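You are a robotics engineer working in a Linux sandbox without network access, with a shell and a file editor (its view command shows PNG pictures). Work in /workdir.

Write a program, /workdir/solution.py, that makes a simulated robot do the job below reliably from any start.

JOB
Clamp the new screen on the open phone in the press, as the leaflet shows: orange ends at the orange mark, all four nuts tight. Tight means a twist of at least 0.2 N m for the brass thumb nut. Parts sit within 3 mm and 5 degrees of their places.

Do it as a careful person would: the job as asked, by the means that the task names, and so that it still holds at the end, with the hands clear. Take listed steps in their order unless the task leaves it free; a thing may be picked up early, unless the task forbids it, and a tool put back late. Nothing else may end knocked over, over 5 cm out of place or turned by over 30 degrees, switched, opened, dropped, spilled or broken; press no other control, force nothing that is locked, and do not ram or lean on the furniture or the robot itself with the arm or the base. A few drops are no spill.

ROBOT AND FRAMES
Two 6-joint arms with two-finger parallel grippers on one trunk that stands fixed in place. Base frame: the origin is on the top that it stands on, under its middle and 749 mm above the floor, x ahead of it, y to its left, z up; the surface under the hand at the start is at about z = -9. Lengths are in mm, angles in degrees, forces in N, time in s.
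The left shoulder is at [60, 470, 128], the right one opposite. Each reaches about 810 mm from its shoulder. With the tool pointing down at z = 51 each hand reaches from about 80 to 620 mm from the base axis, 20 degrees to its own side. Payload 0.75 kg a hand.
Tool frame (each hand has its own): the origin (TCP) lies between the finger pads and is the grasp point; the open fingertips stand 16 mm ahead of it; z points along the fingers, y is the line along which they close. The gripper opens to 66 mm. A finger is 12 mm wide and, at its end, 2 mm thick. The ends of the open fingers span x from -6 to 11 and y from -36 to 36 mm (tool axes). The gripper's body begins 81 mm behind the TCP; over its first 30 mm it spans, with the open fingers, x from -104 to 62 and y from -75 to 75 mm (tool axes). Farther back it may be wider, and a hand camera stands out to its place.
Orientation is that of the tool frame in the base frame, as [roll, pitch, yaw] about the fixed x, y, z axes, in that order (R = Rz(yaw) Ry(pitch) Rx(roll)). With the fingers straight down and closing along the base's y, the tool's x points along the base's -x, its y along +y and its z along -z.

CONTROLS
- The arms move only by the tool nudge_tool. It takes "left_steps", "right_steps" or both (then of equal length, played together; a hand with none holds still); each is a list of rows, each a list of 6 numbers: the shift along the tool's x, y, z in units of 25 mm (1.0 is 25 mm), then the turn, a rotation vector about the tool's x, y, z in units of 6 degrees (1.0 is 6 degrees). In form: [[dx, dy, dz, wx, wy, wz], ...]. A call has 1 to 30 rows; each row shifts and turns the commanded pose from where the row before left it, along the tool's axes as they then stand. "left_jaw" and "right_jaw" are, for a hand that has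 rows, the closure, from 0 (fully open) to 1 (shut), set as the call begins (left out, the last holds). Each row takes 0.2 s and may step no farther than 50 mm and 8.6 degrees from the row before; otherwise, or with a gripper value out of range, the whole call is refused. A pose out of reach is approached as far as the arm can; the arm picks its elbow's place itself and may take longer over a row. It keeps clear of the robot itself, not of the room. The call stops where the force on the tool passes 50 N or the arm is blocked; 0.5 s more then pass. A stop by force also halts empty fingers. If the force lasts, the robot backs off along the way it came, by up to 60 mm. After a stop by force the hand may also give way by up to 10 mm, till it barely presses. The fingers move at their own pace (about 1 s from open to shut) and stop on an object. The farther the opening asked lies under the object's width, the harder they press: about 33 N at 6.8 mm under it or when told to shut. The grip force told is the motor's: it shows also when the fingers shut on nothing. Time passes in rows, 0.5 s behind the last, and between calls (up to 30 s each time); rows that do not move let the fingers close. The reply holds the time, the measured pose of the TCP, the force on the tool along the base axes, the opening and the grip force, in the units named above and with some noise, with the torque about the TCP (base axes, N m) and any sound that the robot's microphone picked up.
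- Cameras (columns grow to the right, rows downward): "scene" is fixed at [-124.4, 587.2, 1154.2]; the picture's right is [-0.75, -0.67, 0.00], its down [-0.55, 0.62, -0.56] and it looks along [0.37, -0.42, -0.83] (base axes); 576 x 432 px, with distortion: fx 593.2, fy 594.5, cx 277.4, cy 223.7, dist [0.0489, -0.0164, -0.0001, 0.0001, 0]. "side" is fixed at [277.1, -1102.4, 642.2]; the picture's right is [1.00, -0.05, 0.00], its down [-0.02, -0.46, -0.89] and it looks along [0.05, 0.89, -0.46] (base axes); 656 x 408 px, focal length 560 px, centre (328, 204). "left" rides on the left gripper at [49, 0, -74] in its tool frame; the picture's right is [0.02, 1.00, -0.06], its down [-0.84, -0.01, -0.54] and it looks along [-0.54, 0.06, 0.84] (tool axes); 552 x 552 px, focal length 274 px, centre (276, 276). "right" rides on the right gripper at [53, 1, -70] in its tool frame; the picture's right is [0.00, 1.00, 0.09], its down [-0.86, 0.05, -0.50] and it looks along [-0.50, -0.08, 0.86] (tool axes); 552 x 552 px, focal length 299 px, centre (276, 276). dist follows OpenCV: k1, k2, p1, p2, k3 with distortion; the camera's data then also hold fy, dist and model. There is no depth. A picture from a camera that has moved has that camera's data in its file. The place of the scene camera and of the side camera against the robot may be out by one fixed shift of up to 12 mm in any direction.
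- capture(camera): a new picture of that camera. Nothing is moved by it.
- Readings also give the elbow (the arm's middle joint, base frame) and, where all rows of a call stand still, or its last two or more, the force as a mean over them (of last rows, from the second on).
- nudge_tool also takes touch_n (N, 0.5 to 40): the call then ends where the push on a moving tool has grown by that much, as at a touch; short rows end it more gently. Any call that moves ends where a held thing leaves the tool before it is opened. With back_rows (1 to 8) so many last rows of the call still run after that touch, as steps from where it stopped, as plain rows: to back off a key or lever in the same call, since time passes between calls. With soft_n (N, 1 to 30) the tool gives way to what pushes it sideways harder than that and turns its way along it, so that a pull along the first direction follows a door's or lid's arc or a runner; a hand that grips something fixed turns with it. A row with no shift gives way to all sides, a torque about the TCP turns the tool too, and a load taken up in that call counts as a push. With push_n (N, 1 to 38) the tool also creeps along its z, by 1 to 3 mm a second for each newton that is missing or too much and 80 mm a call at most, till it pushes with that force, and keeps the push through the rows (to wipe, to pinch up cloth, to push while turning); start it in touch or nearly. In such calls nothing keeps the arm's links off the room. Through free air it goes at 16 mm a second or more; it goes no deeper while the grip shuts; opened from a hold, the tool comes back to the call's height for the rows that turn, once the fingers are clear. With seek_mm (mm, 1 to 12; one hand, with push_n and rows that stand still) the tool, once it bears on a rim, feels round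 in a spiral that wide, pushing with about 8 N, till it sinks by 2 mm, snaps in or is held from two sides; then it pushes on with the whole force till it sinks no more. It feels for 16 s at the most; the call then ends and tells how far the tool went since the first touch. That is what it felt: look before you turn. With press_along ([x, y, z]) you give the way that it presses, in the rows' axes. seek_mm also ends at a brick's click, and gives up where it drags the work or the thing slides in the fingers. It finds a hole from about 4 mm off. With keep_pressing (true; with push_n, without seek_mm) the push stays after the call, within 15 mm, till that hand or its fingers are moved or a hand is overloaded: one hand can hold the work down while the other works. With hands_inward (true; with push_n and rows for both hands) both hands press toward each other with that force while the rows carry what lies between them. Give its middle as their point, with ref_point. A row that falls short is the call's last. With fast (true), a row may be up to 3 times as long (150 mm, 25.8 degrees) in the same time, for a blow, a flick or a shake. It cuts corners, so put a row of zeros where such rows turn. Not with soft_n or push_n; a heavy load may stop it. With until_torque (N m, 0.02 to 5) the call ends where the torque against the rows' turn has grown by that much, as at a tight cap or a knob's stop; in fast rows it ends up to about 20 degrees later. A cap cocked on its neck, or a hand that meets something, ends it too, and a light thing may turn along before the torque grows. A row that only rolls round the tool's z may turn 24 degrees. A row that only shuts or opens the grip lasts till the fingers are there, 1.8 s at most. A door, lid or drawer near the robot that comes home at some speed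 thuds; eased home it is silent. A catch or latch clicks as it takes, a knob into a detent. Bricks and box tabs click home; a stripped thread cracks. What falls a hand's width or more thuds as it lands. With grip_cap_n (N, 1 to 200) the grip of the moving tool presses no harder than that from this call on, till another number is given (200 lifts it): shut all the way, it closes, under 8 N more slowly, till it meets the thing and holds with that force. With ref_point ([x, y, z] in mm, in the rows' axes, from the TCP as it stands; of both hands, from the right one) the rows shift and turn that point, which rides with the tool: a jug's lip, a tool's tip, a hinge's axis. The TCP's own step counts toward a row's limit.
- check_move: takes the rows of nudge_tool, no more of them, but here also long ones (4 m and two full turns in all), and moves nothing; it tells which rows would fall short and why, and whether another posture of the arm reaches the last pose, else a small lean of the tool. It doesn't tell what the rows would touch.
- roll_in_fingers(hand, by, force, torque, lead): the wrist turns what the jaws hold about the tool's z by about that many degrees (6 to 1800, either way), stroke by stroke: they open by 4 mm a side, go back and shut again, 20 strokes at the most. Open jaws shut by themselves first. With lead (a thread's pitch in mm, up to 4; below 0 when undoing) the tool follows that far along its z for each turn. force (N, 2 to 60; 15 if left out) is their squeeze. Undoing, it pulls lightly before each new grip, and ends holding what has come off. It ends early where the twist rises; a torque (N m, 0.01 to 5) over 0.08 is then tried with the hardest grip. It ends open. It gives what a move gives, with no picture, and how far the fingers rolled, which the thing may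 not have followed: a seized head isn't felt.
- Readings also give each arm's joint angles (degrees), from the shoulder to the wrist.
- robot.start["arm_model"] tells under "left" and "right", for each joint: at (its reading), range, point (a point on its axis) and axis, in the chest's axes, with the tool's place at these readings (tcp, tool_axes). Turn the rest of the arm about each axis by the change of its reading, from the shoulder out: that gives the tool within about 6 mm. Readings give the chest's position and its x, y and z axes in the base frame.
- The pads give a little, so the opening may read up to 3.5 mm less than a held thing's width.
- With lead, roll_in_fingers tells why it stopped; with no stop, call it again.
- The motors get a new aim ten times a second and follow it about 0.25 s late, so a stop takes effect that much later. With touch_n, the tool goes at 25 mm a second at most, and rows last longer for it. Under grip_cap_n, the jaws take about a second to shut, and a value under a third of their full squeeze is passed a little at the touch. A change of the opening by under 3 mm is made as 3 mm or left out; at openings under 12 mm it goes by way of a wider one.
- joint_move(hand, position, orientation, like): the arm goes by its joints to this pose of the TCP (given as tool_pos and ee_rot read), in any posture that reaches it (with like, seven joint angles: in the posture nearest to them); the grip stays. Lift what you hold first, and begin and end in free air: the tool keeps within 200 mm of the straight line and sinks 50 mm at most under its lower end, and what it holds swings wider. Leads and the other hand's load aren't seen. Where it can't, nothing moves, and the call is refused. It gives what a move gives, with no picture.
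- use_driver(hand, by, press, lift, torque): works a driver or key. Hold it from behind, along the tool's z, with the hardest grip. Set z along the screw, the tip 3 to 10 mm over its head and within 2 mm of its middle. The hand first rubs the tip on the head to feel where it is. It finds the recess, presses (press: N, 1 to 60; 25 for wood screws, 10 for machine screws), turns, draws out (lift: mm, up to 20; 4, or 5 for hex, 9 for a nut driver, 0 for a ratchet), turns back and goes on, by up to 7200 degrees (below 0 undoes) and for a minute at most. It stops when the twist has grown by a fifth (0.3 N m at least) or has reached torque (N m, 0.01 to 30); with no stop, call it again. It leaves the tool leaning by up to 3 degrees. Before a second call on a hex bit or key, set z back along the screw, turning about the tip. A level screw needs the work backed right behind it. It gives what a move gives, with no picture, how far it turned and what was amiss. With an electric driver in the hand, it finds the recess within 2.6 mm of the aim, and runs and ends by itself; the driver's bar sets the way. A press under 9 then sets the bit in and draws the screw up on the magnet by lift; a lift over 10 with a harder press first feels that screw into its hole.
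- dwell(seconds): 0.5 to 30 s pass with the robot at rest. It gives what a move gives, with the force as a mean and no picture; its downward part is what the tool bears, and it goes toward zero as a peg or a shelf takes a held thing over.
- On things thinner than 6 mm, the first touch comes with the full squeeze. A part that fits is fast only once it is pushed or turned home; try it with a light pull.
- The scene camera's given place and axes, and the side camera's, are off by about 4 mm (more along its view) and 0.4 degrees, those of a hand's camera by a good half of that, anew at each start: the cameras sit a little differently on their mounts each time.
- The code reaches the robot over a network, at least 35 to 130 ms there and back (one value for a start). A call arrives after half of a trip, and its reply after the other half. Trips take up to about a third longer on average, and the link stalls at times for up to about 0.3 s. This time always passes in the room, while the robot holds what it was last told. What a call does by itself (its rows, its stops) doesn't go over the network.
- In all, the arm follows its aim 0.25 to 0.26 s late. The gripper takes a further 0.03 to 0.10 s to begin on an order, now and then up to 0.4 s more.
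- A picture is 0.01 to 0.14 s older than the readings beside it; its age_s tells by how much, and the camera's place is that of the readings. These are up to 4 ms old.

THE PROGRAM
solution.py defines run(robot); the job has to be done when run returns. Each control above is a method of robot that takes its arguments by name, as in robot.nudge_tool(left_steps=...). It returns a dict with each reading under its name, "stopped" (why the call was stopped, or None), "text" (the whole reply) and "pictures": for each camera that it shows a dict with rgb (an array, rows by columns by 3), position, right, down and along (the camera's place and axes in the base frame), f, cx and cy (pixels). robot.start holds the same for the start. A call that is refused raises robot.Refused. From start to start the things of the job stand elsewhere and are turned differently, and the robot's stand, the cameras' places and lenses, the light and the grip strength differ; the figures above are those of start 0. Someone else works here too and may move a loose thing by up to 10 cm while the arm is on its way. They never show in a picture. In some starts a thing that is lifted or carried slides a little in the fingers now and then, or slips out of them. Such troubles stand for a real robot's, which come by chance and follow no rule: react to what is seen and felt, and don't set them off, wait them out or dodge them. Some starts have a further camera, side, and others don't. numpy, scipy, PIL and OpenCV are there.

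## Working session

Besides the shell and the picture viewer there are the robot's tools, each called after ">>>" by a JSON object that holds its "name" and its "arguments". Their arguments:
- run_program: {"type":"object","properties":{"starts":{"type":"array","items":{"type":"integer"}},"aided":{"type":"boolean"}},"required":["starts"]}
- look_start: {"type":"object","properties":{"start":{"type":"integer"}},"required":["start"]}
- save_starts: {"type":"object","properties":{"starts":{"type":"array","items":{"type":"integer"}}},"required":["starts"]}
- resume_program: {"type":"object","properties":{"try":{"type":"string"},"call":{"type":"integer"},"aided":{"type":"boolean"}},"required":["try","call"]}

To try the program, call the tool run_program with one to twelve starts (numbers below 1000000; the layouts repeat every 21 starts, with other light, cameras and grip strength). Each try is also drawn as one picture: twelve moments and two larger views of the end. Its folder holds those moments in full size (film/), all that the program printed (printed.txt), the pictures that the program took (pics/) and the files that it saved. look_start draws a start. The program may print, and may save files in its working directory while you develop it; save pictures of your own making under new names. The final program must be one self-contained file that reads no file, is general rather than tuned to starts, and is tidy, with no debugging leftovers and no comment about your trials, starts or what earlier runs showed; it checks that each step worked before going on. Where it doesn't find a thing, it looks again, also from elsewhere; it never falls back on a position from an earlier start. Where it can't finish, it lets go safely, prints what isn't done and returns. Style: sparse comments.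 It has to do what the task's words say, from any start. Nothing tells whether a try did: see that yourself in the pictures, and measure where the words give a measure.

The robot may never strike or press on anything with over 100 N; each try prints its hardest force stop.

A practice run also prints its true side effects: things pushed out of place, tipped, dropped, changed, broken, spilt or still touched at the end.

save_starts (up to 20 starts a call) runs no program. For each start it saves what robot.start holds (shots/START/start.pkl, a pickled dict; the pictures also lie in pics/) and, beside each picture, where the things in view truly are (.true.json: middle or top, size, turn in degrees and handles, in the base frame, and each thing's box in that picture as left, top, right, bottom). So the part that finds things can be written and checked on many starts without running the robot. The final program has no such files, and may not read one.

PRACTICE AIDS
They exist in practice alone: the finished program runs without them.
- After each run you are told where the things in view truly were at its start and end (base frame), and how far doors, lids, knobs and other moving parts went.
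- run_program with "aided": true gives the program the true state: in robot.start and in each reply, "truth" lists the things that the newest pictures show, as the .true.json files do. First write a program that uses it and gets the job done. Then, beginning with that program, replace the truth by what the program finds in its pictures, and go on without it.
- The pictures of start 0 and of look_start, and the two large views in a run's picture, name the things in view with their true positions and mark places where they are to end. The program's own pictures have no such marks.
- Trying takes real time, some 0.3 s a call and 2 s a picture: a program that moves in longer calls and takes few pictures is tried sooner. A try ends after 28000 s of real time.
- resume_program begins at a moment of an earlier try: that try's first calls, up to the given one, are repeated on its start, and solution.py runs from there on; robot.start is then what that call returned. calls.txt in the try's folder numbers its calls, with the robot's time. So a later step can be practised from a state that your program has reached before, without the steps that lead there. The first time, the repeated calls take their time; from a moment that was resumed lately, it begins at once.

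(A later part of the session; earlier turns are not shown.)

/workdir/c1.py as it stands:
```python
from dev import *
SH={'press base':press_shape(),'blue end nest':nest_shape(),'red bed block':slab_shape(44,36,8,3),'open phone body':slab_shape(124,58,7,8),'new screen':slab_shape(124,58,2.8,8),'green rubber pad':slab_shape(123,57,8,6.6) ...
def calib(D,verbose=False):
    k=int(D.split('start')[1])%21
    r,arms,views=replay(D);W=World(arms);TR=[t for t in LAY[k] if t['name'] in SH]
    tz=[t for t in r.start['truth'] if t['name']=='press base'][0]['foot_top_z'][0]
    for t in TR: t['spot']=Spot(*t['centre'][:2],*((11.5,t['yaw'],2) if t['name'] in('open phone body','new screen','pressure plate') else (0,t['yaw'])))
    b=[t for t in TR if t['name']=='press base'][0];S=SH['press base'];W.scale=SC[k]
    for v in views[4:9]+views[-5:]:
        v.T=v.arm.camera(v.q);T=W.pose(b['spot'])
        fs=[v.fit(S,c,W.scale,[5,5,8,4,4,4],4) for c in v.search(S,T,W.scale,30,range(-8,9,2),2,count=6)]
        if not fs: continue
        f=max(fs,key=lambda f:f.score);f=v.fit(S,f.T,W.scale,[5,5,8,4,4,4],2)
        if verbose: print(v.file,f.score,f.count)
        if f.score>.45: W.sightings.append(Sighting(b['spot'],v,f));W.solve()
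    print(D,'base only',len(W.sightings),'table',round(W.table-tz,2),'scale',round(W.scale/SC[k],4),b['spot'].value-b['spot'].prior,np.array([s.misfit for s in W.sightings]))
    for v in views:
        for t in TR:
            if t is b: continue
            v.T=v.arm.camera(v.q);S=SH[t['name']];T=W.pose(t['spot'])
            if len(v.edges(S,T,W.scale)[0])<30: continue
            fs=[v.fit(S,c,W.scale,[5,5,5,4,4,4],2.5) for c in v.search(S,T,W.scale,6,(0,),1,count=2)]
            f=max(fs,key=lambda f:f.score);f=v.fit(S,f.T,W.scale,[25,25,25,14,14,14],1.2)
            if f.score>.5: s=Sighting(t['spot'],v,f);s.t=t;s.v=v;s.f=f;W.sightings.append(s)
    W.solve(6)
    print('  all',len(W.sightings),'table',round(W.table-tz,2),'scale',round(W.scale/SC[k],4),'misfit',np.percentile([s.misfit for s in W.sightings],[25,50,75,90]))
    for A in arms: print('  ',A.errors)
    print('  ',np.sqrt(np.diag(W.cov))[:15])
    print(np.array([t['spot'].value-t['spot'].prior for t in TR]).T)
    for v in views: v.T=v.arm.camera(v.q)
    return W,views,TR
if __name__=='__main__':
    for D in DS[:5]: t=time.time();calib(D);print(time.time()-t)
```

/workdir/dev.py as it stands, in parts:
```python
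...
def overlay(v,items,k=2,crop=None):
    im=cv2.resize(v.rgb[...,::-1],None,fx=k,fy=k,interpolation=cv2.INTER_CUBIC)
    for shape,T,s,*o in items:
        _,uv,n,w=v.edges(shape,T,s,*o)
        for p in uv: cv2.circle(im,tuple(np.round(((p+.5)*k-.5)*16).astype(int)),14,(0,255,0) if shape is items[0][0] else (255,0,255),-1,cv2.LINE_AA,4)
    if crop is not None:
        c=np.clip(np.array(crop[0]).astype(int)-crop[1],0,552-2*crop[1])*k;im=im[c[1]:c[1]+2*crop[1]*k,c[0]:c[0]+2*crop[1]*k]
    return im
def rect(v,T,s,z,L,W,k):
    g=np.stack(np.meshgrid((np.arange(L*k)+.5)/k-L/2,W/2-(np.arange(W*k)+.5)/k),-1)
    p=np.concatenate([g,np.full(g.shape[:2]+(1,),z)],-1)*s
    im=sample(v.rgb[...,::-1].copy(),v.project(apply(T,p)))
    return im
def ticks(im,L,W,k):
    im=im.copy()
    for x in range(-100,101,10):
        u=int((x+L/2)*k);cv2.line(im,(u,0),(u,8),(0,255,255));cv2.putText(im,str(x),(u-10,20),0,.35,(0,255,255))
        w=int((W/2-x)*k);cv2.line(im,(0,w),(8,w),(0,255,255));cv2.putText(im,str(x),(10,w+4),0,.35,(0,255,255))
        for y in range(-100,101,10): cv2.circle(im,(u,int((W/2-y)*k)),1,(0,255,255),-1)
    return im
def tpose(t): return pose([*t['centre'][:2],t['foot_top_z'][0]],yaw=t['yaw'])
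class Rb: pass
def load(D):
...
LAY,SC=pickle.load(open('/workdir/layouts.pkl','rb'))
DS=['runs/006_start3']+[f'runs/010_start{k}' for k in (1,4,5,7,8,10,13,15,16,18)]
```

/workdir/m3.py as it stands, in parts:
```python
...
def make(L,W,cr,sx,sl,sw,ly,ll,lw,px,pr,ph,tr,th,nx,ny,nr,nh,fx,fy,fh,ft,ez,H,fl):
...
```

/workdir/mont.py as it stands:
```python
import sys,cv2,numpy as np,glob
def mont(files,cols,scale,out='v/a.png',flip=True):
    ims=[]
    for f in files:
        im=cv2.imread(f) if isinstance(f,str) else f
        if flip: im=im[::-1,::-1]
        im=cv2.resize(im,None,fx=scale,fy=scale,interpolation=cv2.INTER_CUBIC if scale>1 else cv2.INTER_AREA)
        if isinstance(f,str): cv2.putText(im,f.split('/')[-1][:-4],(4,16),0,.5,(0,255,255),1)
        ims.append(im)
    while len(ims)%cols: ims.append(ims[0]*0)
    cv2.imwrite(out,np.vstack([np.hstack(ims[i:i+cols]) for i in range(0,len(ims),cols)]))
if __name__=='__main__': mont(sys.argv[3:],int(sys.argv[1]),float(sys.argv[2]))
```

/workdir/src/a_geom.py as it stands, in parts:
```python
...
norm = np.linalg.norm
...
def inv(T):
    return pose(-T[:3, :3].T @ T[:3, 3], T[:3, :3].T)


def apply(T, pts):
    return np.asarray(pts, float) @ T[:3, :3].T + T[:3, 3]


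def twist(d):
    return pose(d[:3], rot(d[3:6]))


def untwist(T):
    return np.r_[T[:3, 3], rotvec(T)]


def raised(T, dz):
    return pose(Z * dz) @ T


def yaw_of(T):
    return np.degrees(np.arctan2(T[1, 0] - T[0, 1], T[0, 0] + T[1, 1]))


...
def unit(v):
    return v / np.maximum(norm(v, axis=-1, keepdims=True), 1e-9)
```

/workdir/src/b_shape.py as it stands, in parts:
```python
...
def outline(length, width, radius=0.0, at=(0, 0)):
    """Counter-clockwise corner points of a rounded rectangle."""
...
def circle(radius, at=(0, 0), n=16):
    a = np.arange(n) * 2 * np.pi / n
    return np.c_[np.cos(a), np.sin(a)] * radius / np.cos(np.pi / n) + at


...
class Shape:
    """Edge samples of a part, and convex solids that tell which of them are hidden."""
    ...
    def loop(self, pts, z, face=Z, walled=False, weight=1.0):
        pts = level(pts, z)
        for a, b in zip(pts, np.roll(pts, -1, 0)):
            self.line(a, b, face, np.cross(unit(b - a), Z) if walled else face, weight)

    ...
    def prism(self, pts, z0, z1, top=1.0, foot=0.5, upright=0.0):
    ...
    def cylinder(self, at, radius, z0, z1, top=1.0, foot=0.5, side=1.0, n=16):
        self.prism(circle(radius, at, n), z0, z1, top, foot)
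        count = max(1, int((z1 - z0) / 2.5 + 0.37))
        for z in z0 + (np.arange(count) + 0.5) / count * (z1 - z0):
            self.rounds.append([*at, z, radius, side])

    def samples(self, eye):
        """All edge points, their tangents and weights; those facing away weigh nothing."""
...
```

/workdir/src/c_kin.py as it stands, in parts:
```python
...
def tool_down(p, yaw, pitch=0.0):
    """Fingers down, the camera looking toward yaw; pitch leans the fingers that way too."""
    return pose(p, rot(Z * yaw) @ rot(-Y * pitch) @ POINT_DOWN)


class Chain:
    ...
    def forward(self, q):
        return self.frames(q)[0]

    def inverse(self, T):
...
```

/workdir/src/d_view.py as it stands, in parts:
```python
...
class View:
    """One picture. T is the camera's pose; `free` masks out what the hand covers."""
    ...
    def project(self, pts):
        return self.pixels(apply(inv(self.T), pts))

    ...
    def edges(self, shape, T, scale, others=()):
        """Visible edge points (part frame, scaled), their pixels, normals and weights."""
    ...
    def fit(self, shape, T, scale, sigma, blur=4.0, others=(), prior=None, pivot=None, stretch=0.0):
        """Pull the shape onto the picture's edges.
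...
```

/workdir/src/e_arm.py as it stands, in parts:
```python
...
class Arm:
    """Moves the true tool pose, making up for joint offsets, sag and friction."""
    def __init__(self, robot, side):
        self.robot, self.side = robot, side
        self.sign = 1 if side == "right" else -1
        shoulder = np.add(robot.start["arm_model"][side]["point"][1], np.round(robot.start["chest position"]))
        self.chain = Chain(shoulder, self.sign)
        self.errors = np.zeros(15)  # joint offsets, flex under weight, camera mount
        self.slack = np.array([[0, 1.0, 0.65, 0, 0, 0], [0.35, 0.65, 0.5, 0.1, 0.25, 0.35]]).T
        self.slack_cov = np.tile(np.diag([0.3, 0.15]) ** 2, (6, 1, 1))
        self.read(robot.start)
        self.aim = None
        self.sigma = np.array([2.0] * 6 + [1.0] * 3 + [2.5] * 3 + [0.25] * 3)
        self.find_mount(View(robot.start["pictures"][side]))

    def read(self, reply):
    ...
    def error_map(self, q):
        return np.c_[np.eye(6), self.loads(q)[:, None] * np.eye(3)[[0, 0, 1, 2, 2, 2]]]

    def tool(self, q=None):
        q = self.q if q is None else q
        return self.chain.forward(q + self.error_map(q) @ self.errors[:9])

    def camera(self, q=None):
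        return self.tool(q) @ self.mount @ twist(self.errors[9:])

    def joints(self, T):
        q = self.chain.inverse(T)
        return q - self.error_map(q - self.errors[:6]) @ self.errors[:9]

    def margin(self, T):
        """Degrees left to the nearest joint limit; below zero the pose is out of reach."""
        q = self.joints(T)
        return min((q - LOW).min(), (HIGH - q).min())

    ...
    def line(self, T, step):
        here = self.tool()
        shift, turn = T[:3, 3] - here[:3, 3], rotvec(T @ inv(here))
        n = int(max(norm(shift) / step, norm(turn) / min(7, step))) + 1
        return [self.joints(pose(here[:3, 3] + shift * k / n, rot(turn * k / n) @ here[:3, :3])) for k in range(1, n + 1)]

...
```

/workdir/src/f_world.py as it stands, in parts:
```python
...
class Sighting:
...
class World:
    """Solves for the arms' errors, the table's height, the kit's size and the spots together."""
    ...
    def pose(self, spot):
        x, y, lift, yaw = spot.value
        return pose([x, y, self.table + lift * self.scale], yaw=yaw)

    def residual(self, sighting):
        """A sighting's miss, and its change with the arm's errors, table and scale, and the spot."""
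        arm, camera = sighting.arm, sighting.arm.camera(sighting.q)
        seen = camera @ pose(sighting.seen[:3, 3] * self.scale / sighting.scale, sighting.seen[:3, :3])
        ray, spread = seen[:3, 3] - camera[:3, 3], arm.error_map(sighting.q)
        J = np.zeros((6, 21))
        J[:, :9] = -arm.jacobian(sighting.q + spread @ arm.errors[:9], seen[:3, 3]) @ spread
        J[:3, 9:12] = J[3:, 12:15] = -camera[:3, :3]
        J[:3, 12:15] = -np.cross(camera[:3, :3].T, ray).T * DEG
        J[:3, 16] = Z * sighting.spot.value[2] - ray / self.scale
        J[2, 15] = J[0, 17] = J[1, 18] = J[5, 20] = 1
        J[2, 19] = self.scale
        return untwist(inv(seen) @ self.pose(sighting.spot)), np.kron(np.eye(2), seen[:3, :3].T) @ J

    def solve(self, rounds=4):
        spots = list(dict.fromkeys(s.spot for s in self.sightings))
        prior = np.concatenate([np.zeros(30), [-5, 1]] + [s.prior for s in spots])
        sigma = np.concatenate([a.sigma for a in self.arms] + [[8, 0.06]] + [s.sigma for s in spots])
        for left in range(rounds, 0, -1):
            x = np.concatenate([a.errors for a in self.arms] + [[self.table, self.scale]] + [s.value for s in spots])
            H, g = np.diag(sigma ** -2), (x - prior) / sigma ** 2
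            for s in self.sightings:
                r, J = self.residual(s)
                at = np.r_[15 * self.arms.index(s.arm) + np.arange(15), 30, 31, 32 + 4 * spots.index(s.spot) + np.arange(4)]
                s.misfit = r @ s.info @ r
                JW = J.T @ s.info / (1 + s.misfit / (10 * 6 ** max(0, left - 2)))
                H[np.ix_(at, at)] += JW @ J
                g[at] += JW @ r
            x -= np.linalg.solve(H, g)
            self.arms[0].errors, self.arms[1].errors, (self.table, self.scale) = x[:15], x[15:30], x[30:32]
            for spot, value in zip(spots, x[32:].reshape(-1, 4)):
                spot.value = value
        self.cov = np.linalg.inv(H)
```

```bash
cd /workdir && python3 - <<'EOF'
p='/workdir/src/e_arm.py';s=open(p).read()
s=s.replace("self.errors = np.zeros(15)  # joint offsets, flex under weight, camera mount","self.errors = np.zeros(18)  # joint offsets, flex under weight, camera mount, shoulder")
s=s.replace("self.sigma = np.array([2.0] * 6 + [1.0] * 3 + [2.5] * 3 + [0.25] * 3)","self.sigma = np.repeat([1.0, 2.5, 0.4, 2.5, 0.25, 4.0], 3)")
s=s.replace("        return self.chain.forward(q + self.error_map(q) @ self.errors[:9])","        return pose(self.errors[15:]) @ self.chain.forward(q + self.error_map(q) @ self.errors[:9])")
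s=s.replace("twist(self.errors[9:])","twist(self.errors[9:15])")
s=s.replace("        q = self.chain.inverse(T)\n","        q = self.chain.inverse(pose(-self.errors[15:]) @ T)\n")
open(p,'w').write(s)
p='/workdir/src/f_world.py';s=open(p).read()
s=s.replace("J = np.zeros((6, 21))","J = np.zeros((6, 24))")
s=s.replace("""        J[:3, 16] = Z * sighting.spot.value[2] - ray / self.scale
        J[2, 15] = J[0, 17] = J[1, 18] = J[5, 20] = 1
        J[2, 19] = self.scale
""","""        J[:3, 15:18] = -np.eye(3)
        J[:3, 19] = Z * sighting.spot.value[2] - ray / self.scale
        J[2, 18] = J[0, 20] = J[1, 21] = J[5, 23] = 1
        J[2, 22] = self.scale
""")
s=s.replace("np.zeros(30)","np.zeros(36)").replace("15 * self.arms.index(s.arm) + np.arange(15), 30, 31, 32 + 4","18 * self.arms.index(s.arm) + np.arange(18), 36, 37, 38 + 4").replace("x[:15], x[15:30], x[30:32]","x[:18], x[18:36], x[36:38]").replace("x[32:]","x[38:]")
open(p,'w').write(s)
s=open('c1.py').read()
s=s.replace("            if f.score>.5: s=Sighting(t['spot'],v,f);s.t=t","""            if f.score>.6 and norm(f.T[:3,3]-v.T[:3,3])<420 and t['spot'].prior[2]==0:
                f=v.fit(S,f.T,W.scale,[5,5,.3,.2,.2,4],1.5,prior=pose([*f.T[:2,3],T[2,3]],yaw=yaw_of(f.T)));s=Sighting(t['spot'],v,f)
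                u=unit(apply(inv(f.T),v.T[:3,3]));N=Sighting.NOISE+np.diag([0,0,0,5,5,0])**2;N[:3,:3]+=np.outer(u,u)*30**2;s.info=np.linalg.solve(np.eye(6)+f.info@N,f.info)
                s.t=t""")
s=s.replace("DS[:5]","DS").replace("    print(np.array([t['spot'].value-t['spot'].prior for t in TR]).T)","    e=np.array([t['spot'].value-t['spot'].prior for t in TR if t['spot'].prior[2]==0])[:,:2];print('   pos',e.mean(0),e.std(0))").replace("    print('  ',np.sqrt(np.diag(W.cov))[:15])\n","    print('   sd',np.sqrt(np.diag(W.cov))[36:38]*[1,100])\n")
open('c1.py','w').write(s)
EOF
python3 c1.py
```

```text
runs/006_start3 base only 10 table 1.73 scale 1.0072 [-2.01 -2.98  0.   -0.72] [0.98 1.49 1.77 0.97 1.28 0.48 1.42 1.25 0.39 1.74]
  all 70 table 0.59 scale 1.0084 misfit [0.12 0.43 1.45 3.64]
   [ 0.63  0.11  0.07 -0.83  0.5  -1.38  0.01 -0.14 -0.05 -0.34 -0.04 -0.13  0.07  0.2   0.22  0.38 -0.7   0.18]
   [ 0.72  0.77 -0.23 -3.61  2.67  1.28 -0.23 -0.35 -0.22 -0.11 -0.25 -0.12 -0.1   0.02  0.06  0.19  1.05 -0.58]
   sd [3.06 0.25]
   pos [-2.94 -1.75] [1.24 0.76]
5.276757001876831
runs/010_start1 base only 10 table 2.12 scale 1.0099 [-3.25 -2.72  0.   -1.07] [0.85 4.97 3.07 2.83 1.55 0.31 1.07 1.52 1.15 1.37]
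  all 74 table 0.92 scale 1.0061 misfit [0.13 0.45 1.28 2.54]
   [-0.04 -0.    0.4   1.76 -1.49 -1.09 -0.08 -0.1  -0.25 -0.26 -0.21 -0.03  0.01  0.17  0.17 -1.18  1.25  1.33]
   [-1.14 -0.13  0.13  1.6   2.14 -3.13 -0.02  0.03 -0.15  0.17  0.17  0.21  0.07 -0.19 -0.23  1.14 -0.93 -1.31]
   sd [3.  0.2]
   pos [ 0.19 -1.63] [1.29 1.23]
5.21418309211731
runs/010_start4 base only 10 table 3.33 scale 1.0078 [-0.85  1.45  0.   -0.86] [0.51 3.32 1.9  1.64 1.04 0.91 3.52 1.49 1.87 1.26]
  all 80 table 3.95 scale 1.0062 misfit [0.25 0.6  1.98 4.99]
   [ 1.21  0.09 -0.04 -2.65 -1.33 -0.87  0.2  -0.32 -0.12 -0.34 -0.22 -0.2  -0.17  0.05  0.14 -2.21  0.78  1.01]
   [-1.08 -0.74 -0.52  2.74  1.96 -4.5  -0.15  0.12 -0.11 -0.   -0.12 -0.12 -0.04 -0.03 -0.08  1.84 -0.9  -2.75]
   sd [3.  0.2]
   pos [1.89 0.6 ] [1.06 0.68]
5.393207311630249
runs/010_start5 base only 10 table 4.41 scale 1.0081 [-5.   -2.41  0.   -0.57] [0.77 1.67 1.6  1.74 1.02 0.64 0.65 2.22 0.76 0.72]
  all 75 table 3.53 scale 1.0063 misfit [0.12 0.3  0.85 1.82]
   [-0.11  0.61 -0.41  0.52  2.17 -1.79 -0.29 -0.27 -0.2   0.01  0.13  0.25  0.11 -0.12 -0.07  1.54 -0.5   1.66]
   [ 1.05 -0.27  0.1  -3.33  0.82 -1.29 -0.11 -0.02 -0.04  0.3  -0.36 -0.2   0.06 -0.12 -0.2  -0.81  0.88 -1.55]
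   sd [3.01 0.22]
   pos [-3.73 -1.99] [0.33 0.4 ]
5.355709075927734
runs/010_start7 base only 10 table 5.85 scale 1.0031 [ 4.26  1.14  0.   -1.15] [0.54 2.49 1.56 1.33 0.82 4.18 1.53 1.69 1.57 0.99]
  all 85 table 4.27 scale 1.0059 misfit [0.26 0.5  1.63 5.73]
   [ 1.17 -0.22  0.06 -3.36 -1.11 -0.3   0.36 -0.28  0.16 -0.06 -0.31 -0.36 -0.23 -0.09 -0.07 -1.31 -1.38 -1.78]
   [-0.14 -0.46  0.16  0.5  -0.29 -2.11 -0.16  0.27 -0.31 -0.23 -0.28 -0.16 -0.04  0.05  0.07  1.14  1.19  0.72]
   sd [2.98 0.19]
   pos [0.84 1.01] [0.55 0.64]
5.486114740371704
runs/010_start8 base only 10 table 2.42 scale 1.0065 [4.77 1.57 0.   0.59] [1.96 1.41 4.59 1.86 0.65 0.85 6.71 4.78 1.14 2.76]
  all 72 table 0.33 scale 1.0076 misfit [0.12 0.36 1.66 5.61]
   [-0.36 -0.35  0.65 -0.29  0.05 -0.29  0.31 -0.04 -0.02 -0.48 -0.27 -0.11 -0.13  0.19  0.27  0.93 -0.41 -0.06]
   [ 0.36  0.15  0.19  0.2  -2.08 -1.44 -0.01  0.05  0.08 -0.03 -0.04 -0.12  0.16  0.04  0.01 -0.74  0.06  0.23]
   sd [3.05 0.22]
   pos [-0.97  1.81] [0.88 0.78]
4.83738374710083
runs/010_start10 base only 10 table 2.9 scale 1.0029 [-5.87 -1.14  0.   -0.96] [0.3  4.74 0.35 1.84 3.09 0.23 1.99 1.24 0.2  1.29]
  all 85 table 0.94 scale 1.0089 misfit [0.34 0.73 1.96 3.96]
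   [ 0.54 -0.12  0.1  -0.51 -0.82 -0.9   0.01 -0.09  0.18 -0.29 -0.33 -0.33 -0.08  0.05  0.13 -1.58  1.47 -1.27]
   [-1.03  0.16 -0.1   1.95  2.19  0.59 -0.05 -0.26  0.24  0.06 -0.51 -0.38 -0.09 -0.06 -0.04  1.82 -1.41  0.04]
   sd [3.02 0.23]
   pos [-1.22 -0.32] [0.84 0.86]
5.371684312820435
runs/010_start13 base only 10 table 2.53 scale 1.0005 [-0.09  2.43  0.    0.21] [0.8  2.78 2.21 1.67 1.22 2.11 2.16 1.94 0.45 1.78]
  all 86 table 0.09 scale 1.0063 misfit [0.12 0.51 1.99 3.5 ]
   [-0.03  0.23  0.14 -0.95 -0.41  0.75 -0.18 -0.13 -0.1   0.05 -0.53 -0.35 -0.02  0.05  0.03 -0.3   1.03  0.66]
   [ 0.13  0.39 -0.06  0.78 -1.79  1.88 -0.27 -0.12  0.04  0.12 -0.49 -0.34 -0.11 -0.1  -0.1  -0.17 -1.54 -1.18]
   sd [3.01 0.22]
   pos [2.36 2.56] [0.82 0.51]
5.273519039154053
runs/010_start15 base only 10 table 4.4 scale 1.0022 [ 1.77 -1.65  0.    0.71] [0.83 3.24 1.07 1.63 4.12 0.77 2.88 1.83 2.29 0.83]
  all 71 table 1.31 scale 1.006 misfit [0.17 0.41 1.45 3.54]
   [-0.19 -0.28  0.39 -0.42  0.61 -3.9   0.2  -0.15  0.1   0.09 -0.39 -0.4  -0.13 -0.12 -0.03  0.62 -1.02  0.19]
   [-0.22  0.57 -0.22  0.03  0.42  0.16  0.07 -0.13  0.57  0.29 -0.25 -0.3  -0.24 -0.17 -0.2  -0.13  0.82 -0.52]
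   sd [3.13 0.27]
   pos [-2.48  1.01] [0.74 0.6 ]
4.946659564971924
runs/010_start16 base only 10 table 2.59 scale 1.0056 [ 1.52  0.21  0.   -0.61] [0.35 2.87 0.99 2.41 2.61 1.14 2.29 2.47 2.5  3.36]
  all 73 table 3.03 scale 1.0052 misfit [0.17 0.69 1.68 4.44]
   [ 0.66  0.08 -0.01 -2.08 -1.17  0.9  -0.   -0.07  0.07 -0.2  -0.05 -0.15  0.04  0.16  0.17 -0.51 -1.   -0.6 ]
   [ 0.14  0.09 -0.36 -0.35 -0.12  3.95 -0.06 -0.07 -0.11  0.23 -0.09 -0.06 -0.16 -0.16 -0.13  0.06  0.89 -0.41]
   sd [3.03 0.22]
   pos [2.28 0.59] [0.29 0.41]
4.725594997406006
runs/010_start18 base only 10 table 2.14 scale 1.0063 [-3.92 -1.72  0.    0.44] [0.86 0.89 1.17 1.21 0.68 0.36 1.99 1.65 0.32 1.14]
  all 73 table -1.9 scale 1.0086 misfit [0.15 0.38 0.84 3.08]
   [ 0.04  0.65  0.1  -0.22  0.43 -1.92 -0.3  -0.11 -0.12 -0.05 -0.49 -0.22  0.    0.06  0.07  1.15  0.6   0.82]
   [ 1.15  0.77 -0.04 -3.15 -0.33 -1.28 -0.33 -0.29 -0.17  0.06 -0.36 -0.16  0.07  0.04 -0.02 -1.   -0.58 -1.35]
   sd [3.02 0.25]
   pos [-0.78 -0.1 ] [0.48 0.5 ]
4.8183274269104
```

```bash
cd /workdir && cat > c5.py <<'EOF'
from dev import *
for n in ('press base','open phone body','new screen','pressure plate','green rubber pad','red bed block','blue end nest','black cross bar','brass thumb nut','ribbed rest'):
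    v=[]
    for k in range(21):
        tz=[t for t in LAY[k] if t['name']=='press base'][0]['foot_top_z'][0]
        for t in LAY[k]:
            if t['name']==n: v.append(np.r_[np.array(t['foot_top_z'])-tz,t['size']]/SC[k])
    print(n,len(v),np.mean(v,0),np.std(v,0))
import c1
s=open('c1.py').read().replace("W=World(arms);","W=World(arms);arms[0].sigma[9:12]=arms[1].sigma[9:12]=3;").replace(" and t['spot'].prior[2]==0:",":").replace("(11.5,t['yaw'],2)","(11.5,t['yaw'],.05)").replace("print(","(").replace("__main__","x")
exec(s)
E=[];ALL=[]
for D in DS:
    W,views,TR=calib(D)
    E+=[a.mount[:3,:3]@a.errors[9:12] for a in W.arms]
    for v in views:
        for t in TR:
            T=W.pose(t['spot'])
            if norm(T[:3,3]-v.T[:3,3])<390 and len(v.edges(SH[t['name']],T,W.scale)[0])>40: ALL.append(dict(name=t['name'],file=v.file,cam=v.T,f=v.f,T=T,s=W.scale,free=np.packbits(v.free>0),n=len(v.kept),d=norm(T[:3,3]-v.T[:3,3])))
E=np.array(E);print(E.T,E[::2].mean(0),E[1::2].mean(0),E.std(0))
pickle.dump(ALL,open('c5.pkl','wb'))
EOF
python3 c5.py
cat >> dev.py <<'EOF'
def mkview(a):
    C=a['cam'];v=View(dict(rgb=cv2.imread(a['file'])[...,::-1],f=a['f'][0],cx=276,cy=276,position=C[:3,3],right=C[:3,0],down=C[:3,1],along=C[:3,2]));v.free=np.unpackbits(a['free']).reshape(552,552).astype(np.float32);return v
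EOF
cat > c6.py <<'EOF'
from dev import *
ALL=pickle.load(open('c5.pkl','rb'));rows=[]
for n,h in(('open phone body',7),('new screen',2.8),('pressure plate',6)):
    A=sorted([a for a in ALL if a['name']==n and a['n']>150],key=lambda a:a['d'])[:24]
    ims=[rect(mkview(a),a['T'],a['s'],h,140,76,4) for a in A]
    rows.append(np.hstack([ticks(np.median(ims,0).astype(np.uint8),140,76,4),ims[0],ims[3]]))
cv2.imwrite('v/a.png',np.vstack(rows))
EOF
python3 c6.py
```

```text
press base 21 [  0.    63.12 180.   124.05  63.21] [0.   0.3  0.26 0.2  0.26]
open phone body 21 [ 10.91  17.85 124.05  57.95   6.95] [0.62 0.65 0.2  0.29 0.29]
new screen 21 [ 10.91  13.38 124.05  57.95   2.89] [0.62 0.58 0.2  0.29 0.2 ]
pressure plate 21 [ 10.91  16.87 123.31  57.44   5.88] [0.62 0.63 0.25 0.29 0.23]
green rubber pad 21 [  0.     8.05 123.12  57.02   8.02] [0.   0.41 0.22 0.32 0.3 ]
red bed block 21 [ 0.    8.05 44.02 35.96  8.02] [0.   0.41 0.28 0.28 0.3 ]
blue end nest 42 [ 0.   28.97 25.01 70.11 28.97] [0.   0.32 0.28 0.23 0.24]
black cross bar 42 [  0.     8.98  17.89 115.86   8.99] [0.   0.43 0.29 0.29 0.3 ]
brass thumb nut 84 [ 0.   13.97 26.97 26.97 14.07] [0.   0.41 0.25 0.25 0.28]
ribbed rest 0 nan nan
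[[ 0.93  1.77  0.43 -0.19  0.52  0.43 -0.28  1.08  0.79  1.    0.49  0.57  1.27  1.78  0.99  0.93  0.78  0.66  0.47  0.62  0.71  0.68]
 [-0.79 -0.15 -0.28  0.46 -0.46  0.25 -0.02  0.46  0.05  0.01 -1.05 -0.17 -0.45  0.04 -0.08  0.48 -0.05  0.67 -0.49  0.3  -0.28  0.05]
 [-0.7   0.44  0.58  0.65 -0.71 -0.59  1.74  0.74 -0.66  0.41  0.89 -1.17 -0.23 -0.49  0.09 -1.16 -1.63 -1.31 -1.3  -0.73  0.04 -0.53]] [ 0.65 -0.35 -0.17] [ 0.85  0.22 -0.34] [0.48 0.41 0.84]
numpy/_core/fromnumeric.py:3860: RuntimeWarning: Mean of empty slice.
  return _methods._mean(a, axis=axis, dtype=dtype,
numpy/_core/_methods.py:144: RuntimeWarning: invalid value encountered in scalar divide
  ret = ret.dtype.type(ret / rcount)
numpy/_core/_methods.py:222: RuntimeWarning: Degrees of freedom <= 0 for slice
  ret = _var(a, axis=axis, dtype=dtype, out=out, ddof=ddof,
numpy/_core/_methods.py:180: RuntimeWarning: invalid value encountered in divide
  arrmean = um.true_divide(arrmean, div, out=arrmean,
numpy/_core/_methods.py:214: RuntimeWarning: invalid value encountered in scalar divide
  ret = ret.dtype.type(ret / rcount)
```

View /workdir/v/a.png

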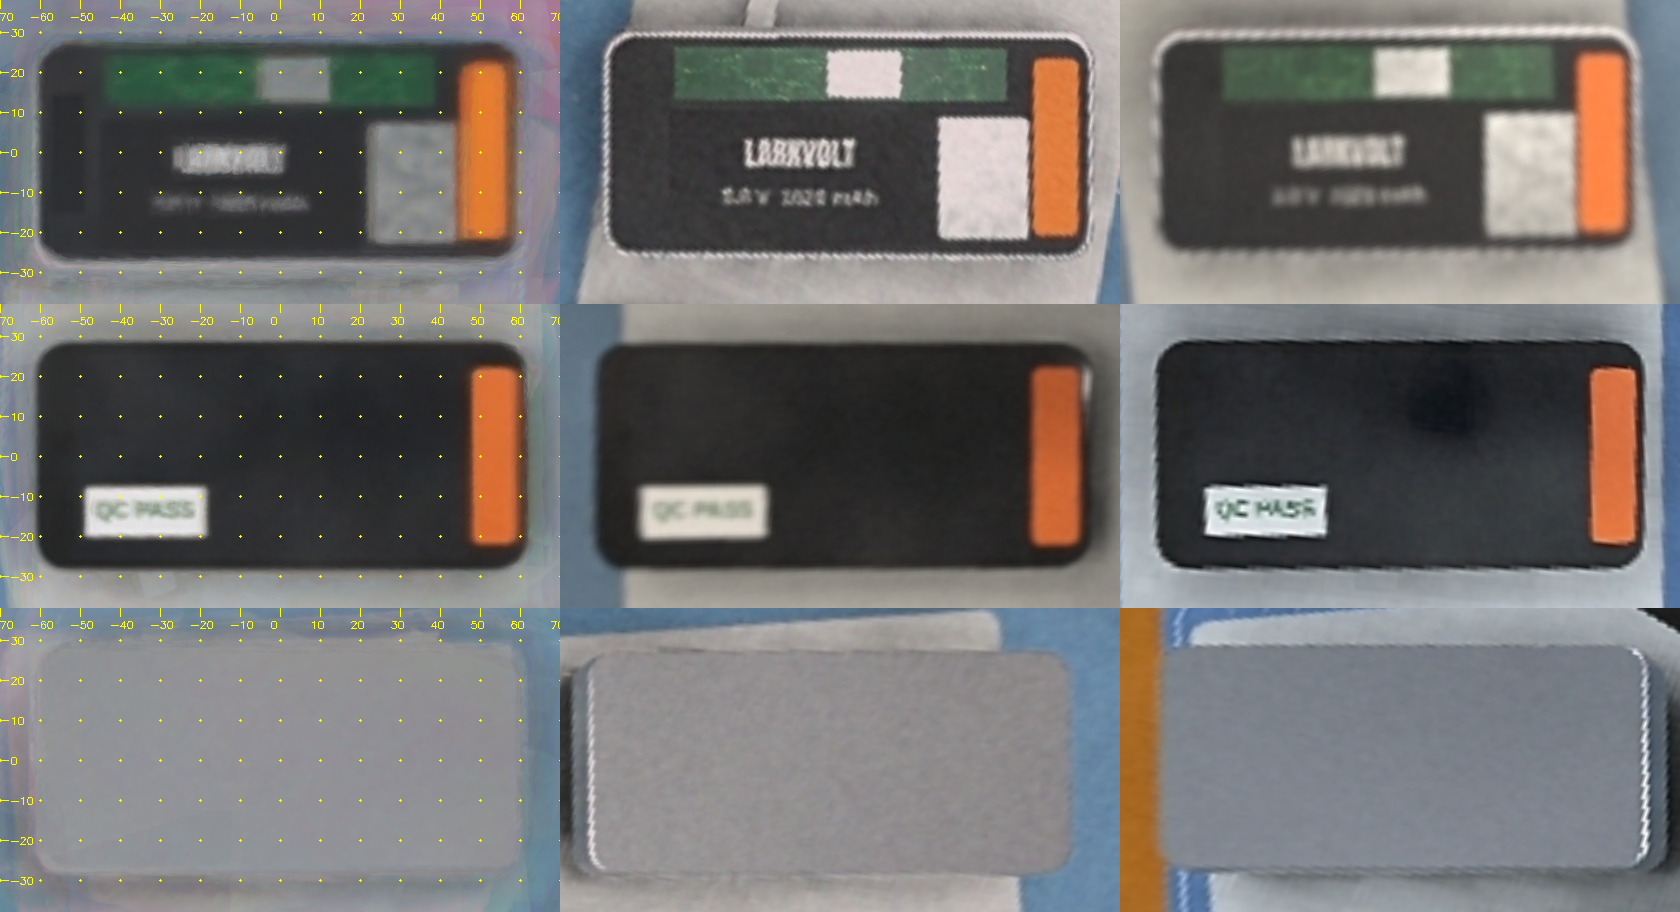

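```bash
cd /workdir && cat > c7.py <<'EOF'
from dev import *
ALL=pickle.load(open('c5.pkl','rb'))
def bundle(name,make,P,N=30,sig=[1.5,1.5,.25,.1,.1,1.5],blurs=(2,1.5,1,1),nmin=0):
    A=sorted([a for a in ALL if a['name']==name and a['n']>nmin],key=lambda a:a['d'])[:N];views=[mkview(a) for a in A]
    keys=list(P);x=np.array([P[k] for k in keys],float);Ts=[a['T'] for a in A];K=np.diag(1/np.array(sig)**2)
    lift=-.5 if name in('open phone body','new screen','pressure plate') else 0
    for blur in blurs:
        S=make(**dict(zip(keys,x)));Sd=[make(**dict(zip(keys,x+1e-4*e))) for e in np.eye(len(x))]
        H=np.eye(len(x));g=np.zeros(len(x));sc=[]
        for i,v in enumerate(views):
            s=A[i]['s']/1.0068;prior=raised(A[i]['T'],lift)
            f=v.fit(S,Ts[i],s,sig,blur,prior=prior);Ts[i]=f.T;sc.append(f.score)
            if f.count==0: continue
            idx,tgt,n,w=v.match;eye=apply(inv(f.T),v.T[:3,3])/s
            r=lambda S,T:((v.project(apply(T,S.samples(eye)[0][idx]*s))-tgt)*n).sum(1)
            r0=r(S,f.T)
            Am=np.array([(r(D,f.T)-r0)/1e-4 if len(D.rows)==len(S.rows) and len(D.rounds)==len(S.rounds) else r0*0 for D in Sd]).T;Bm=np.array([(r(S,f.T@twist(1e-3*e))-r0)/1e-3 for e in np.eye(6)]).T
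            W=np.sqrt(w)[:,None];Am*=W;Bm*=W;r0=r0*W[:,0]
            Pm=np.linalg.solve(Bm.T@Bm+K,Bm.T)
            H+=Am.T@Am-Am.T@Bm@Pm@Am;g+=Am.T@r0-Am.T@Bm@Pm@r0-Am.T@Bm@np.linalg.solve(Bm.T@Bm+K,K@untwist(inv(prior)@f.T))
        x=x-np.linalg.solve(H,g)
    sd=np.sqrt(np.diag(np.linalg.inv(H)))
    print(name,np.percentile(sc,[10,50,90]));print('  ',', '.join(f'{k}={a:.2f}({b:.2f})' for k,a,b in zip(keys,x,sd)))
    return S,views,Ts,A
def phone(L,W,Lo,Wo,ox,ol,ow,gx,gy,gl,gw,sx,sy,sl,sw,tx,tl,zd,zo):
    s=Shape(2.5);s.prism(outline(Lo,Wo,8),0,7,top=.3,foot=.5);s.loop(outline(L,W,6.5),zd)
    s.loop(outline(ol,ow,2,(ox,0)),zo);s.loop(outline(gl,gw,0,(gx,gy)),zd);s.loop(outline(sl,sw,0,(sx,sy)),zo)
    for a in(-1,1): s.line([tx+a*tl/2,13,zo],[tx+a*tl/2,23,zo],Z,Z)
    s.planes=[];return s
def screen(L,W,ox,ol,ow,gx,gy,gl,gw,h):
    s=Shape(2.5);s.prism(outline(L,W,7),0,h,top=1,foot=.5);s.loop(outline(ol,ow,2,(ox,0)),h);s.loop(outline(gl,gw,0,(gx,gy)),h);return s
def slab(L,W,h,r,z0,Lf,Wf):
    s=Shape(2.5);s.prism(outline(L,W,r),0,h,foot=0);s.loop(outline(Lf,Wf,r),z0,-Z,True,.5);s.planes=[];return s
def bar(L,W,h,y,r):
    s=Shape(2);s.prism(outline(W,L),0,h,foot=.7,upright=1)
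    for a in(-y,y): s.loop(circle(r,(0,a)),h)
    return s
def nut(r,z0,z1,rt,h,ri):
    s=Shape(2);s.cylinder((0,0),r,z0,z1,top=0,foot=.4,n=32);s.loop(circle(rt,n=40),h);s.loop(circle(ri),h);s.planes=[];return s
if __name__=='__main__':
    ims=[]
    for args,kw in [(('open phone body',phone,dict(L=119.5,W=53.5,Lo=124,Wo=58,ox=51,ol=11.5,ow=44.5,gx=-2.5,gy=18,gl=83,gw=13,sx=33.5,sy=-8,sl=22.5,sw=30,tx=3.5,tl=18.5,zd=6.5,zo=7)),dict(nmin=150)),
     (('new screen',screen,dict(L=123,W=57,ox=53.5,ol=12,ow=45,gx=-34,gy=-13.5,gl=31,gw=13,h=2.6)),dict(nmin=150)),
     (('pressure plate',slab,dict(L=123,W=57,h=6,r=6.6,z0=0,Lf=123,Wf=57)),dict(nmin=150)),
     (('green rubber pad',slab,dict(L=123,W=57,h=8,r=6.6,z0=0,Lf=123,Wf=57)),dict(nmin=150)),
     (('red bed block',slab,dict(L=44,W=36,h=8,r=3,z0=0,Lf=44,Wf=36)),dict(nmin=90)),
     (('black cross bar',bar,dict(L=116,W=18,h=9,y=47,r=3.8)),dict(nmin=150)),
     (('brass thumb nut',nut,dict(r=13.2,z0=4,z1=13.2,rt=12.8,h=14,ri=3.2)),dict(nmin=60))]:
        S,views,Ts,A=bundle(*args,**kw)
        for i in (0,5,9,12): ims.append(overlay(views[i],[(S,Ts[i],A[i]['s']/1.0068)] if i!=9 else [],2,(views[i].project(Ts[i][:3,3]),90)))
    mont(ims,7,.7)
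EOF
python3 c7.py
```

```text
open phone body [0.7  0.74 0.78]
   L=120.04(0.18), W=54.20(0.11), Lo=121.00(0.26), Wo=54.51(0.15), ox=51.73(0.12), ol=12.61(0.18), ow=44.33(0.29), gx=-2.09(0.18), gy=18.67(0.08), gl=83.80(0.33), gw=15.04(0.14), sx=33.67(0.13), sy=-8.01(0.13), sl=22.84(0.21), sw=30.62(0.23), tx=3.91(0.20), tl=18.81(0.35), zd=7.51(0.13), zo=7.58(0.14)
new screen [0.78 0.85 0.89]
   L=123.10(0.16), W=57.31(0.09), ox=54.02(0.09), ol=12.04(0.13), ow=44.50(0.21), gx=-34.25(0.14), gy=-14.15(0.09), gl=31.46(0.24), gw=13.23(0.15), h=2.20(0.19)
pressure plate [0.51 0.68 0.75]
   L=122.73(0.19), W=57.55(0.12), h=5.89(0.24), r=6.86(0.39), z0=0.32(0.38), Lf=120.85(0.49), Wf=53.76(0.33)
green rubber pad [0.73 0.83 0.9 ]
   L=122.82(0.19), W=56.80(0.11), h=7.37(0.24), r=6.70(0.30), z0=0.46(0.36), Lf=122.99(0.35), Wf=56.77(0.33)
red bed block [0.76 0.86 0.91]
   L=43.79(0.15), W=35.87(0.12), h=7.34(0.32), r=3.13(0.30), z0=0.77(0.45), Lf=43.62(0.41), Wf=35.57(0.34)
black cross bar [0.72 0.83 0.91]
   L=115.83(0.18), W=17.74(0.06), h=7.88(0.11), y=47.17(0.09), r=3.62(0.06)
brass thumb nut [0.68 0.84 0.9 ]
   r=13.19(0.14), z0=4.44(0.56), z1=13.20(1.00), rt=13.36(0.05), h=13.52(0.39), ri=3.10(0.07)
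```

View /workdir/v/a.png

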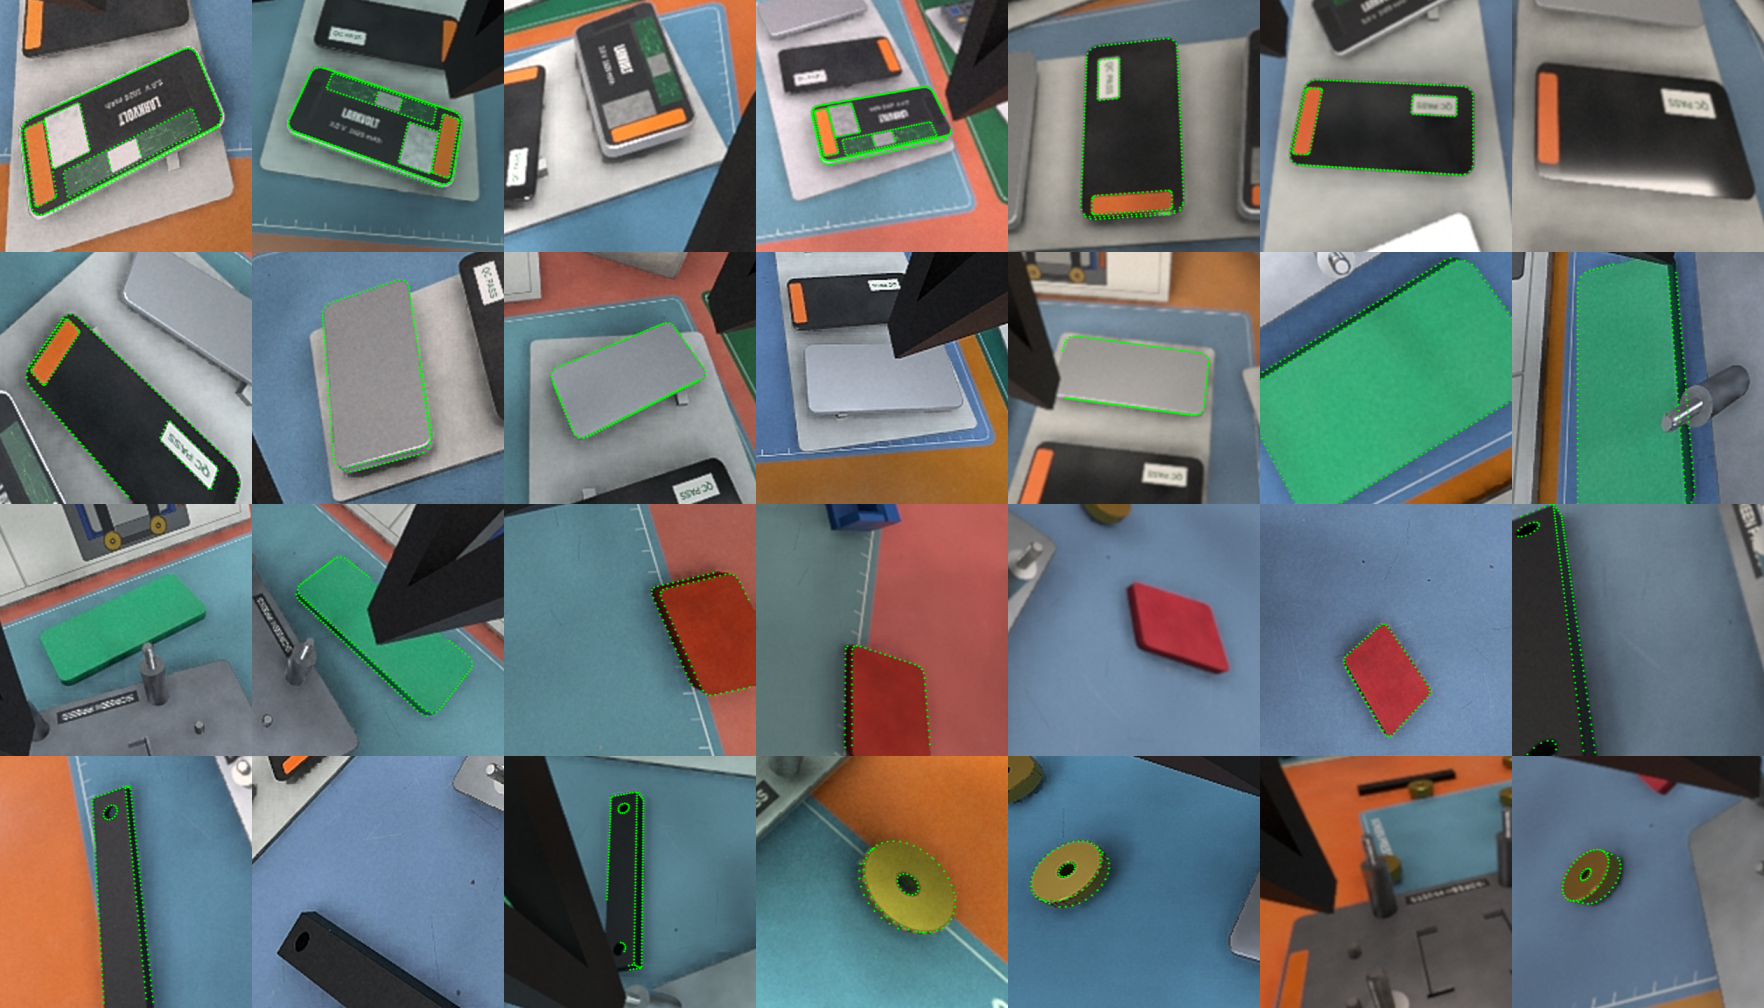

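```bash
cd /workdir && cat > r1.py <<'EOF'
from dev import *
import json
r,calls=load(DS[1]);arms=[Arm(r,'left'),Arm(r,'right')]
for k in range(21):
    s=SC[k];B=tpose([t for t in LAY[k] if t['name']=='press base'][0]);line=f'{k:2} yaw{yaw_of(B):5.0f} '
    goals={'red bed block':([pose([0,0,12])],(0,90,180,270),(0,180)),'blue end nest':([pose([68*s,0,25]),pose([-68*s,0,25],yaw=180)],(90,270),(0,)),'open phone body':([pose([0,0,20])],(0,180),(0,)),'new screen':([pose([0,0,27])],(0,180),(0,)),'green rubber pad':([pose([0,0,30])],(0,180),(0,180)),'pressure plate':([pose([0,0,38])],(0,180),(0,180)),'black cross bar':([pose([38*s,0,44]),pose([-38*s,0,44])],(90,270),(0,180))}
    for t in LAY[k]:
        if t['name'] not in goals: continue
        G,yaws,sym=goals[t['name']];line+=' '+t['name'].split()[-1][:3]+':'
        for g in G:
            best=None
            for p in sorted(range(-40,41,5),key=abs):
                for A in arms:
                    for y in yaws:
                        for f in sym:
                            grip=tool_down([0,0,2],y,p)@pose([-4.4,0,-14.5])
                            if best is None and all(A.margin(raised(T@grip,h))>2 for T in(tpose(t),B@g@pose(yaw=f)) for h in(0,45)): best=A.side[0].upper()+str(abs(p))
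                if best: break
            line+=f'{best or "--":3}'
    print(line)
for k in list(range(0,8))+list(range(21,29)):
    J=json.load(open(glob.glob(f'shots/{k}/pics/*scene*.true.json')[0]));J=J if isinstance(J,list) else J['things']
    print(k,[(t['name'],t.get('centre'),t.get('size'),t.get('yaw')) for t in J if 'leaflet' in t['name'] or 'glue' in t['name'] or 'rest' in t['name']])
EOF
python3 r1.py; python3 - <<'EOF'
import cv2,numpy as np
ims=[cv2.resize(cv2.imread(f'/workdir/shots/{k}/pics/000_side.png')[30:300,200:560],None,fx=2.4,fy=2.4,interpolation=cv2.INTER_CUBIC) for k in (1,3)]
cv2.imwrite('/workdir/v/a.png',np.hstack(ims))
EOF
```

```text
 0 yaw  -67  nes:R0 L0  nes:-- L0  blo:L0  bod:R0  scr:R0  pad:R5  pla:R0  bar:R0 L0  bar:-- L0 
 1 yaw   93  nes:L0 L0  nes:L0 L0  blo:L0  bod:R5  scr:R5  pad:L0  pla:R5  bar:L0 L0  bar:L0 L0 
 2 yaw  -97  nes:L15L0  nes:R0 L0  blo:L0  bod:R0  scr:R0  pad:R0  pla:R0  bar:L0 L0  bar:L0 L0 
 3 yaw  -88  nes:L10L10 nes:L0 L0  blo:L0  bod:R0  scr:R0  pad:L15 pla:R0  bar:L0 L0  bar:L0 L0 
 4 yaw  -77  nes:L0 L0  nes:L0 L0  blo:L0  bod:R0  scr:R0  pad:L20 pla:R0  bar:R0 R0  bar:L0 L0 
 5 yaw   13  nes:L0 L0  nes:L0 --  blo:L0  bod:R0  scr:R0  pad:L10 pla:R0  bar:L0 L0  bar:L0 L0 
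 6 yaw  -88  nes:R35L0  nes:-- L0  blo:L0  bod:R0  scr:R0  pad:R0  pla:R0  bar:R0 L0  bar:L20L0 
 7 yaw -152  nes:L0 L0  nes:L0 L0  blo:L0  bod:R0  scr:R0  pad:R5  pla:R0  bar:R0 R5  bar:L0 L0 
 8 yaw  -81  nes:L0 L0  nes:L0 L0  blo:L0  bod:R5  scr:R10 pad:L0  pla:R10 bar:L0 L0  bar:L0 L0 
 9 yaw  -88  nes:R0 L0  nes:L5 L0  blo:L0  bod:R0  scr:R0  pad:L0  pla:R0  bar:L0 L0  bar:L0 L0 
10 yaw  -95  nes:L30L0  nes:L30L0  blo:L0  bod:R0  scr:R0  pad:R5  pla:R0  bar:R0 L0  bar:L20L0 
11 yaw -175  nes:L0 L10 nes:L0 L10 blo:L0  bod:R0  scr:R0  pad:L5  pla:R0  bar:L0 R0  bar:L0 L5 
12 yaw  -72  nes:R0 L0  nes:-- L0  blo:L0  bod:R0  scr:R0  pad:L0  pla:R0  bar:L0 L0  bar:L0 L0 
13 yaw  169  nes:R5 R5  nes:L0 L0  blo:L0  bod:R10 scr:R15 pad:R20 pla:R20 bar:L0 L0  bar:L0 L0 
14 yaw  -94  nes:L0 L0  nes:L0 L0  blo:L0  bod:R15 scr:R15 pad:L0  pla:R15 bar:L0 L0  bar:L0 L0 
15 yaw -115  nes:L0 L0  nes:L0 L0  blo:L0  bod:L5  scr:L10 pad:L0  pla:L20 bar:L0 L0  bar:L0 L0 
16 yaw  -86  nes:R0 L0  nes:L40L0  blo:L0  bod:R0  scr:R0  pad:R10 pla:R0  bar:L20L0  bar:L20L0 
17 yaw  179  nes:L0 L0  nes:L0 L0  blo:L0  bod:R0  scr:R0  pad:L10 pla:R0  bar:L0 L0  bar:L0 L0 
18 yaw  -84  nes:-- L0  nes:-- L0  blo:R0  bod:R0  scr:R0  pad:L20 pla:R0  bar:-- L0  bar:R0 L0 
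19 yaw -122  nes:L0 L0  nes:L0 L0  blo:L0  bod:R0  scr:R0  pad:R0  pla:R0  bar:L0 L0  bar:L0 L0 
20 yaw  -87  nes:L35L0  nes:R0 L0  blo:L0  bod:R0  scr:R0  pad:R0  pla:R0  bar:L15L0  bar:L15L0 
0 [('leaflet', [643.0, -13.0, 132.0], [447.0, 205.0, 283.0], -85.0), ('ribbed rest', [360.0, -269.0, -4.0], [146.0, 266.0, 11.0], -79.0)]
1 []
2 [('leaflet', [588.0, -30.0, 135.0], [439.0, 201.0, 277.0], -91.0), ('ribbed rest', [308.0, -227.0, 2.0], [147.0, 259.0, 11.0], -105.0)]
3 [('ribbed rest', [357.0, -207.0, 1.0], [155.0, 257.0, 11.0], -76.0), ('leaflet', [639.0, 25.0, 132.0], [432.0, 198.0, 273.0], -90.0)]
4 [('ribbed rest', [350.0, -213.0, 3.0], [146.0, 275.0, 10.0], -91.0), ('leaflet', [630.0, -18.0, 123.0], [397.0, 182.0, 251.0], -96.0)]
5 []
6 [('ribbed rest', [252.0, -241.0, -4.0], [159.0, 284.0, 11.0], -93.0), ('frame glue carton', [584.0, 320.0, 60.0], [139.0, 98.0, 76.0], -30.0)]
7 [('ribbed rest', [352.0, -227.0, 1.0], [159.0, 262.0, 11.0], -96.0), ('frame glue carton', [651.0, 336.0, 41.0], [141.0, 92.0, 72.0], -64.0)]
21 [('leaflet', [643.0, -13.0, 132.0], [447.0, 205.0, 283.0], -85.0), ('ribbed rest', [360.0, -269.0, -4.0], [146.0, 266.0, 11.0], -79.0)]
22 [('ribbed rest', [346.0, -172.0, 0.0], [160.0, 272.0, 12.0], -84.0), ('leaflet', [570.0, 145.0, 129.0], [428.0, 196.0, 270.0], -78.0)]
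23 [('ribbed rest', [308.0, -227.0, 2.0], [147.0, 259.0, 11.0], -105.0), ('leaflet', [588.0, -30.0, 135.0], [439.0, 201.0, 277.0], -91.0)]
24 []
25 [('ribbed rest', [350.0, -213.0, 3.0], [146.0, 275.0, 10.0], -91.0), ('leaflet', [630.0, -18.0, 123.0], [397.0, 182.0, 251.0], -96.0)]
26 [('ribbed rest', [391.0, -194.0, -3.0], [157.0, 251.0, 12.0], -73.0), ('leaflet', [620.0, 51.0, 115.0], [395.0, 181.0, 249.0], -84.0)]
27 [('leaflet', [579.0, -55.0, 133.0], [453.0, 208.0, 286.0], -94.0), ('ribbed rest', [252.0, -241.0, -4.0], [159.0, 284.0, 11.0], -93.0)]
28 [('ribbed rest', [352.0, -227.0, 1.0], [159.0, 262.0, 11.0], -96.0), ('leaflet', [633.0, 14.0, 130.0], [426.0, 195.0, 269.0], -90.0)]
```

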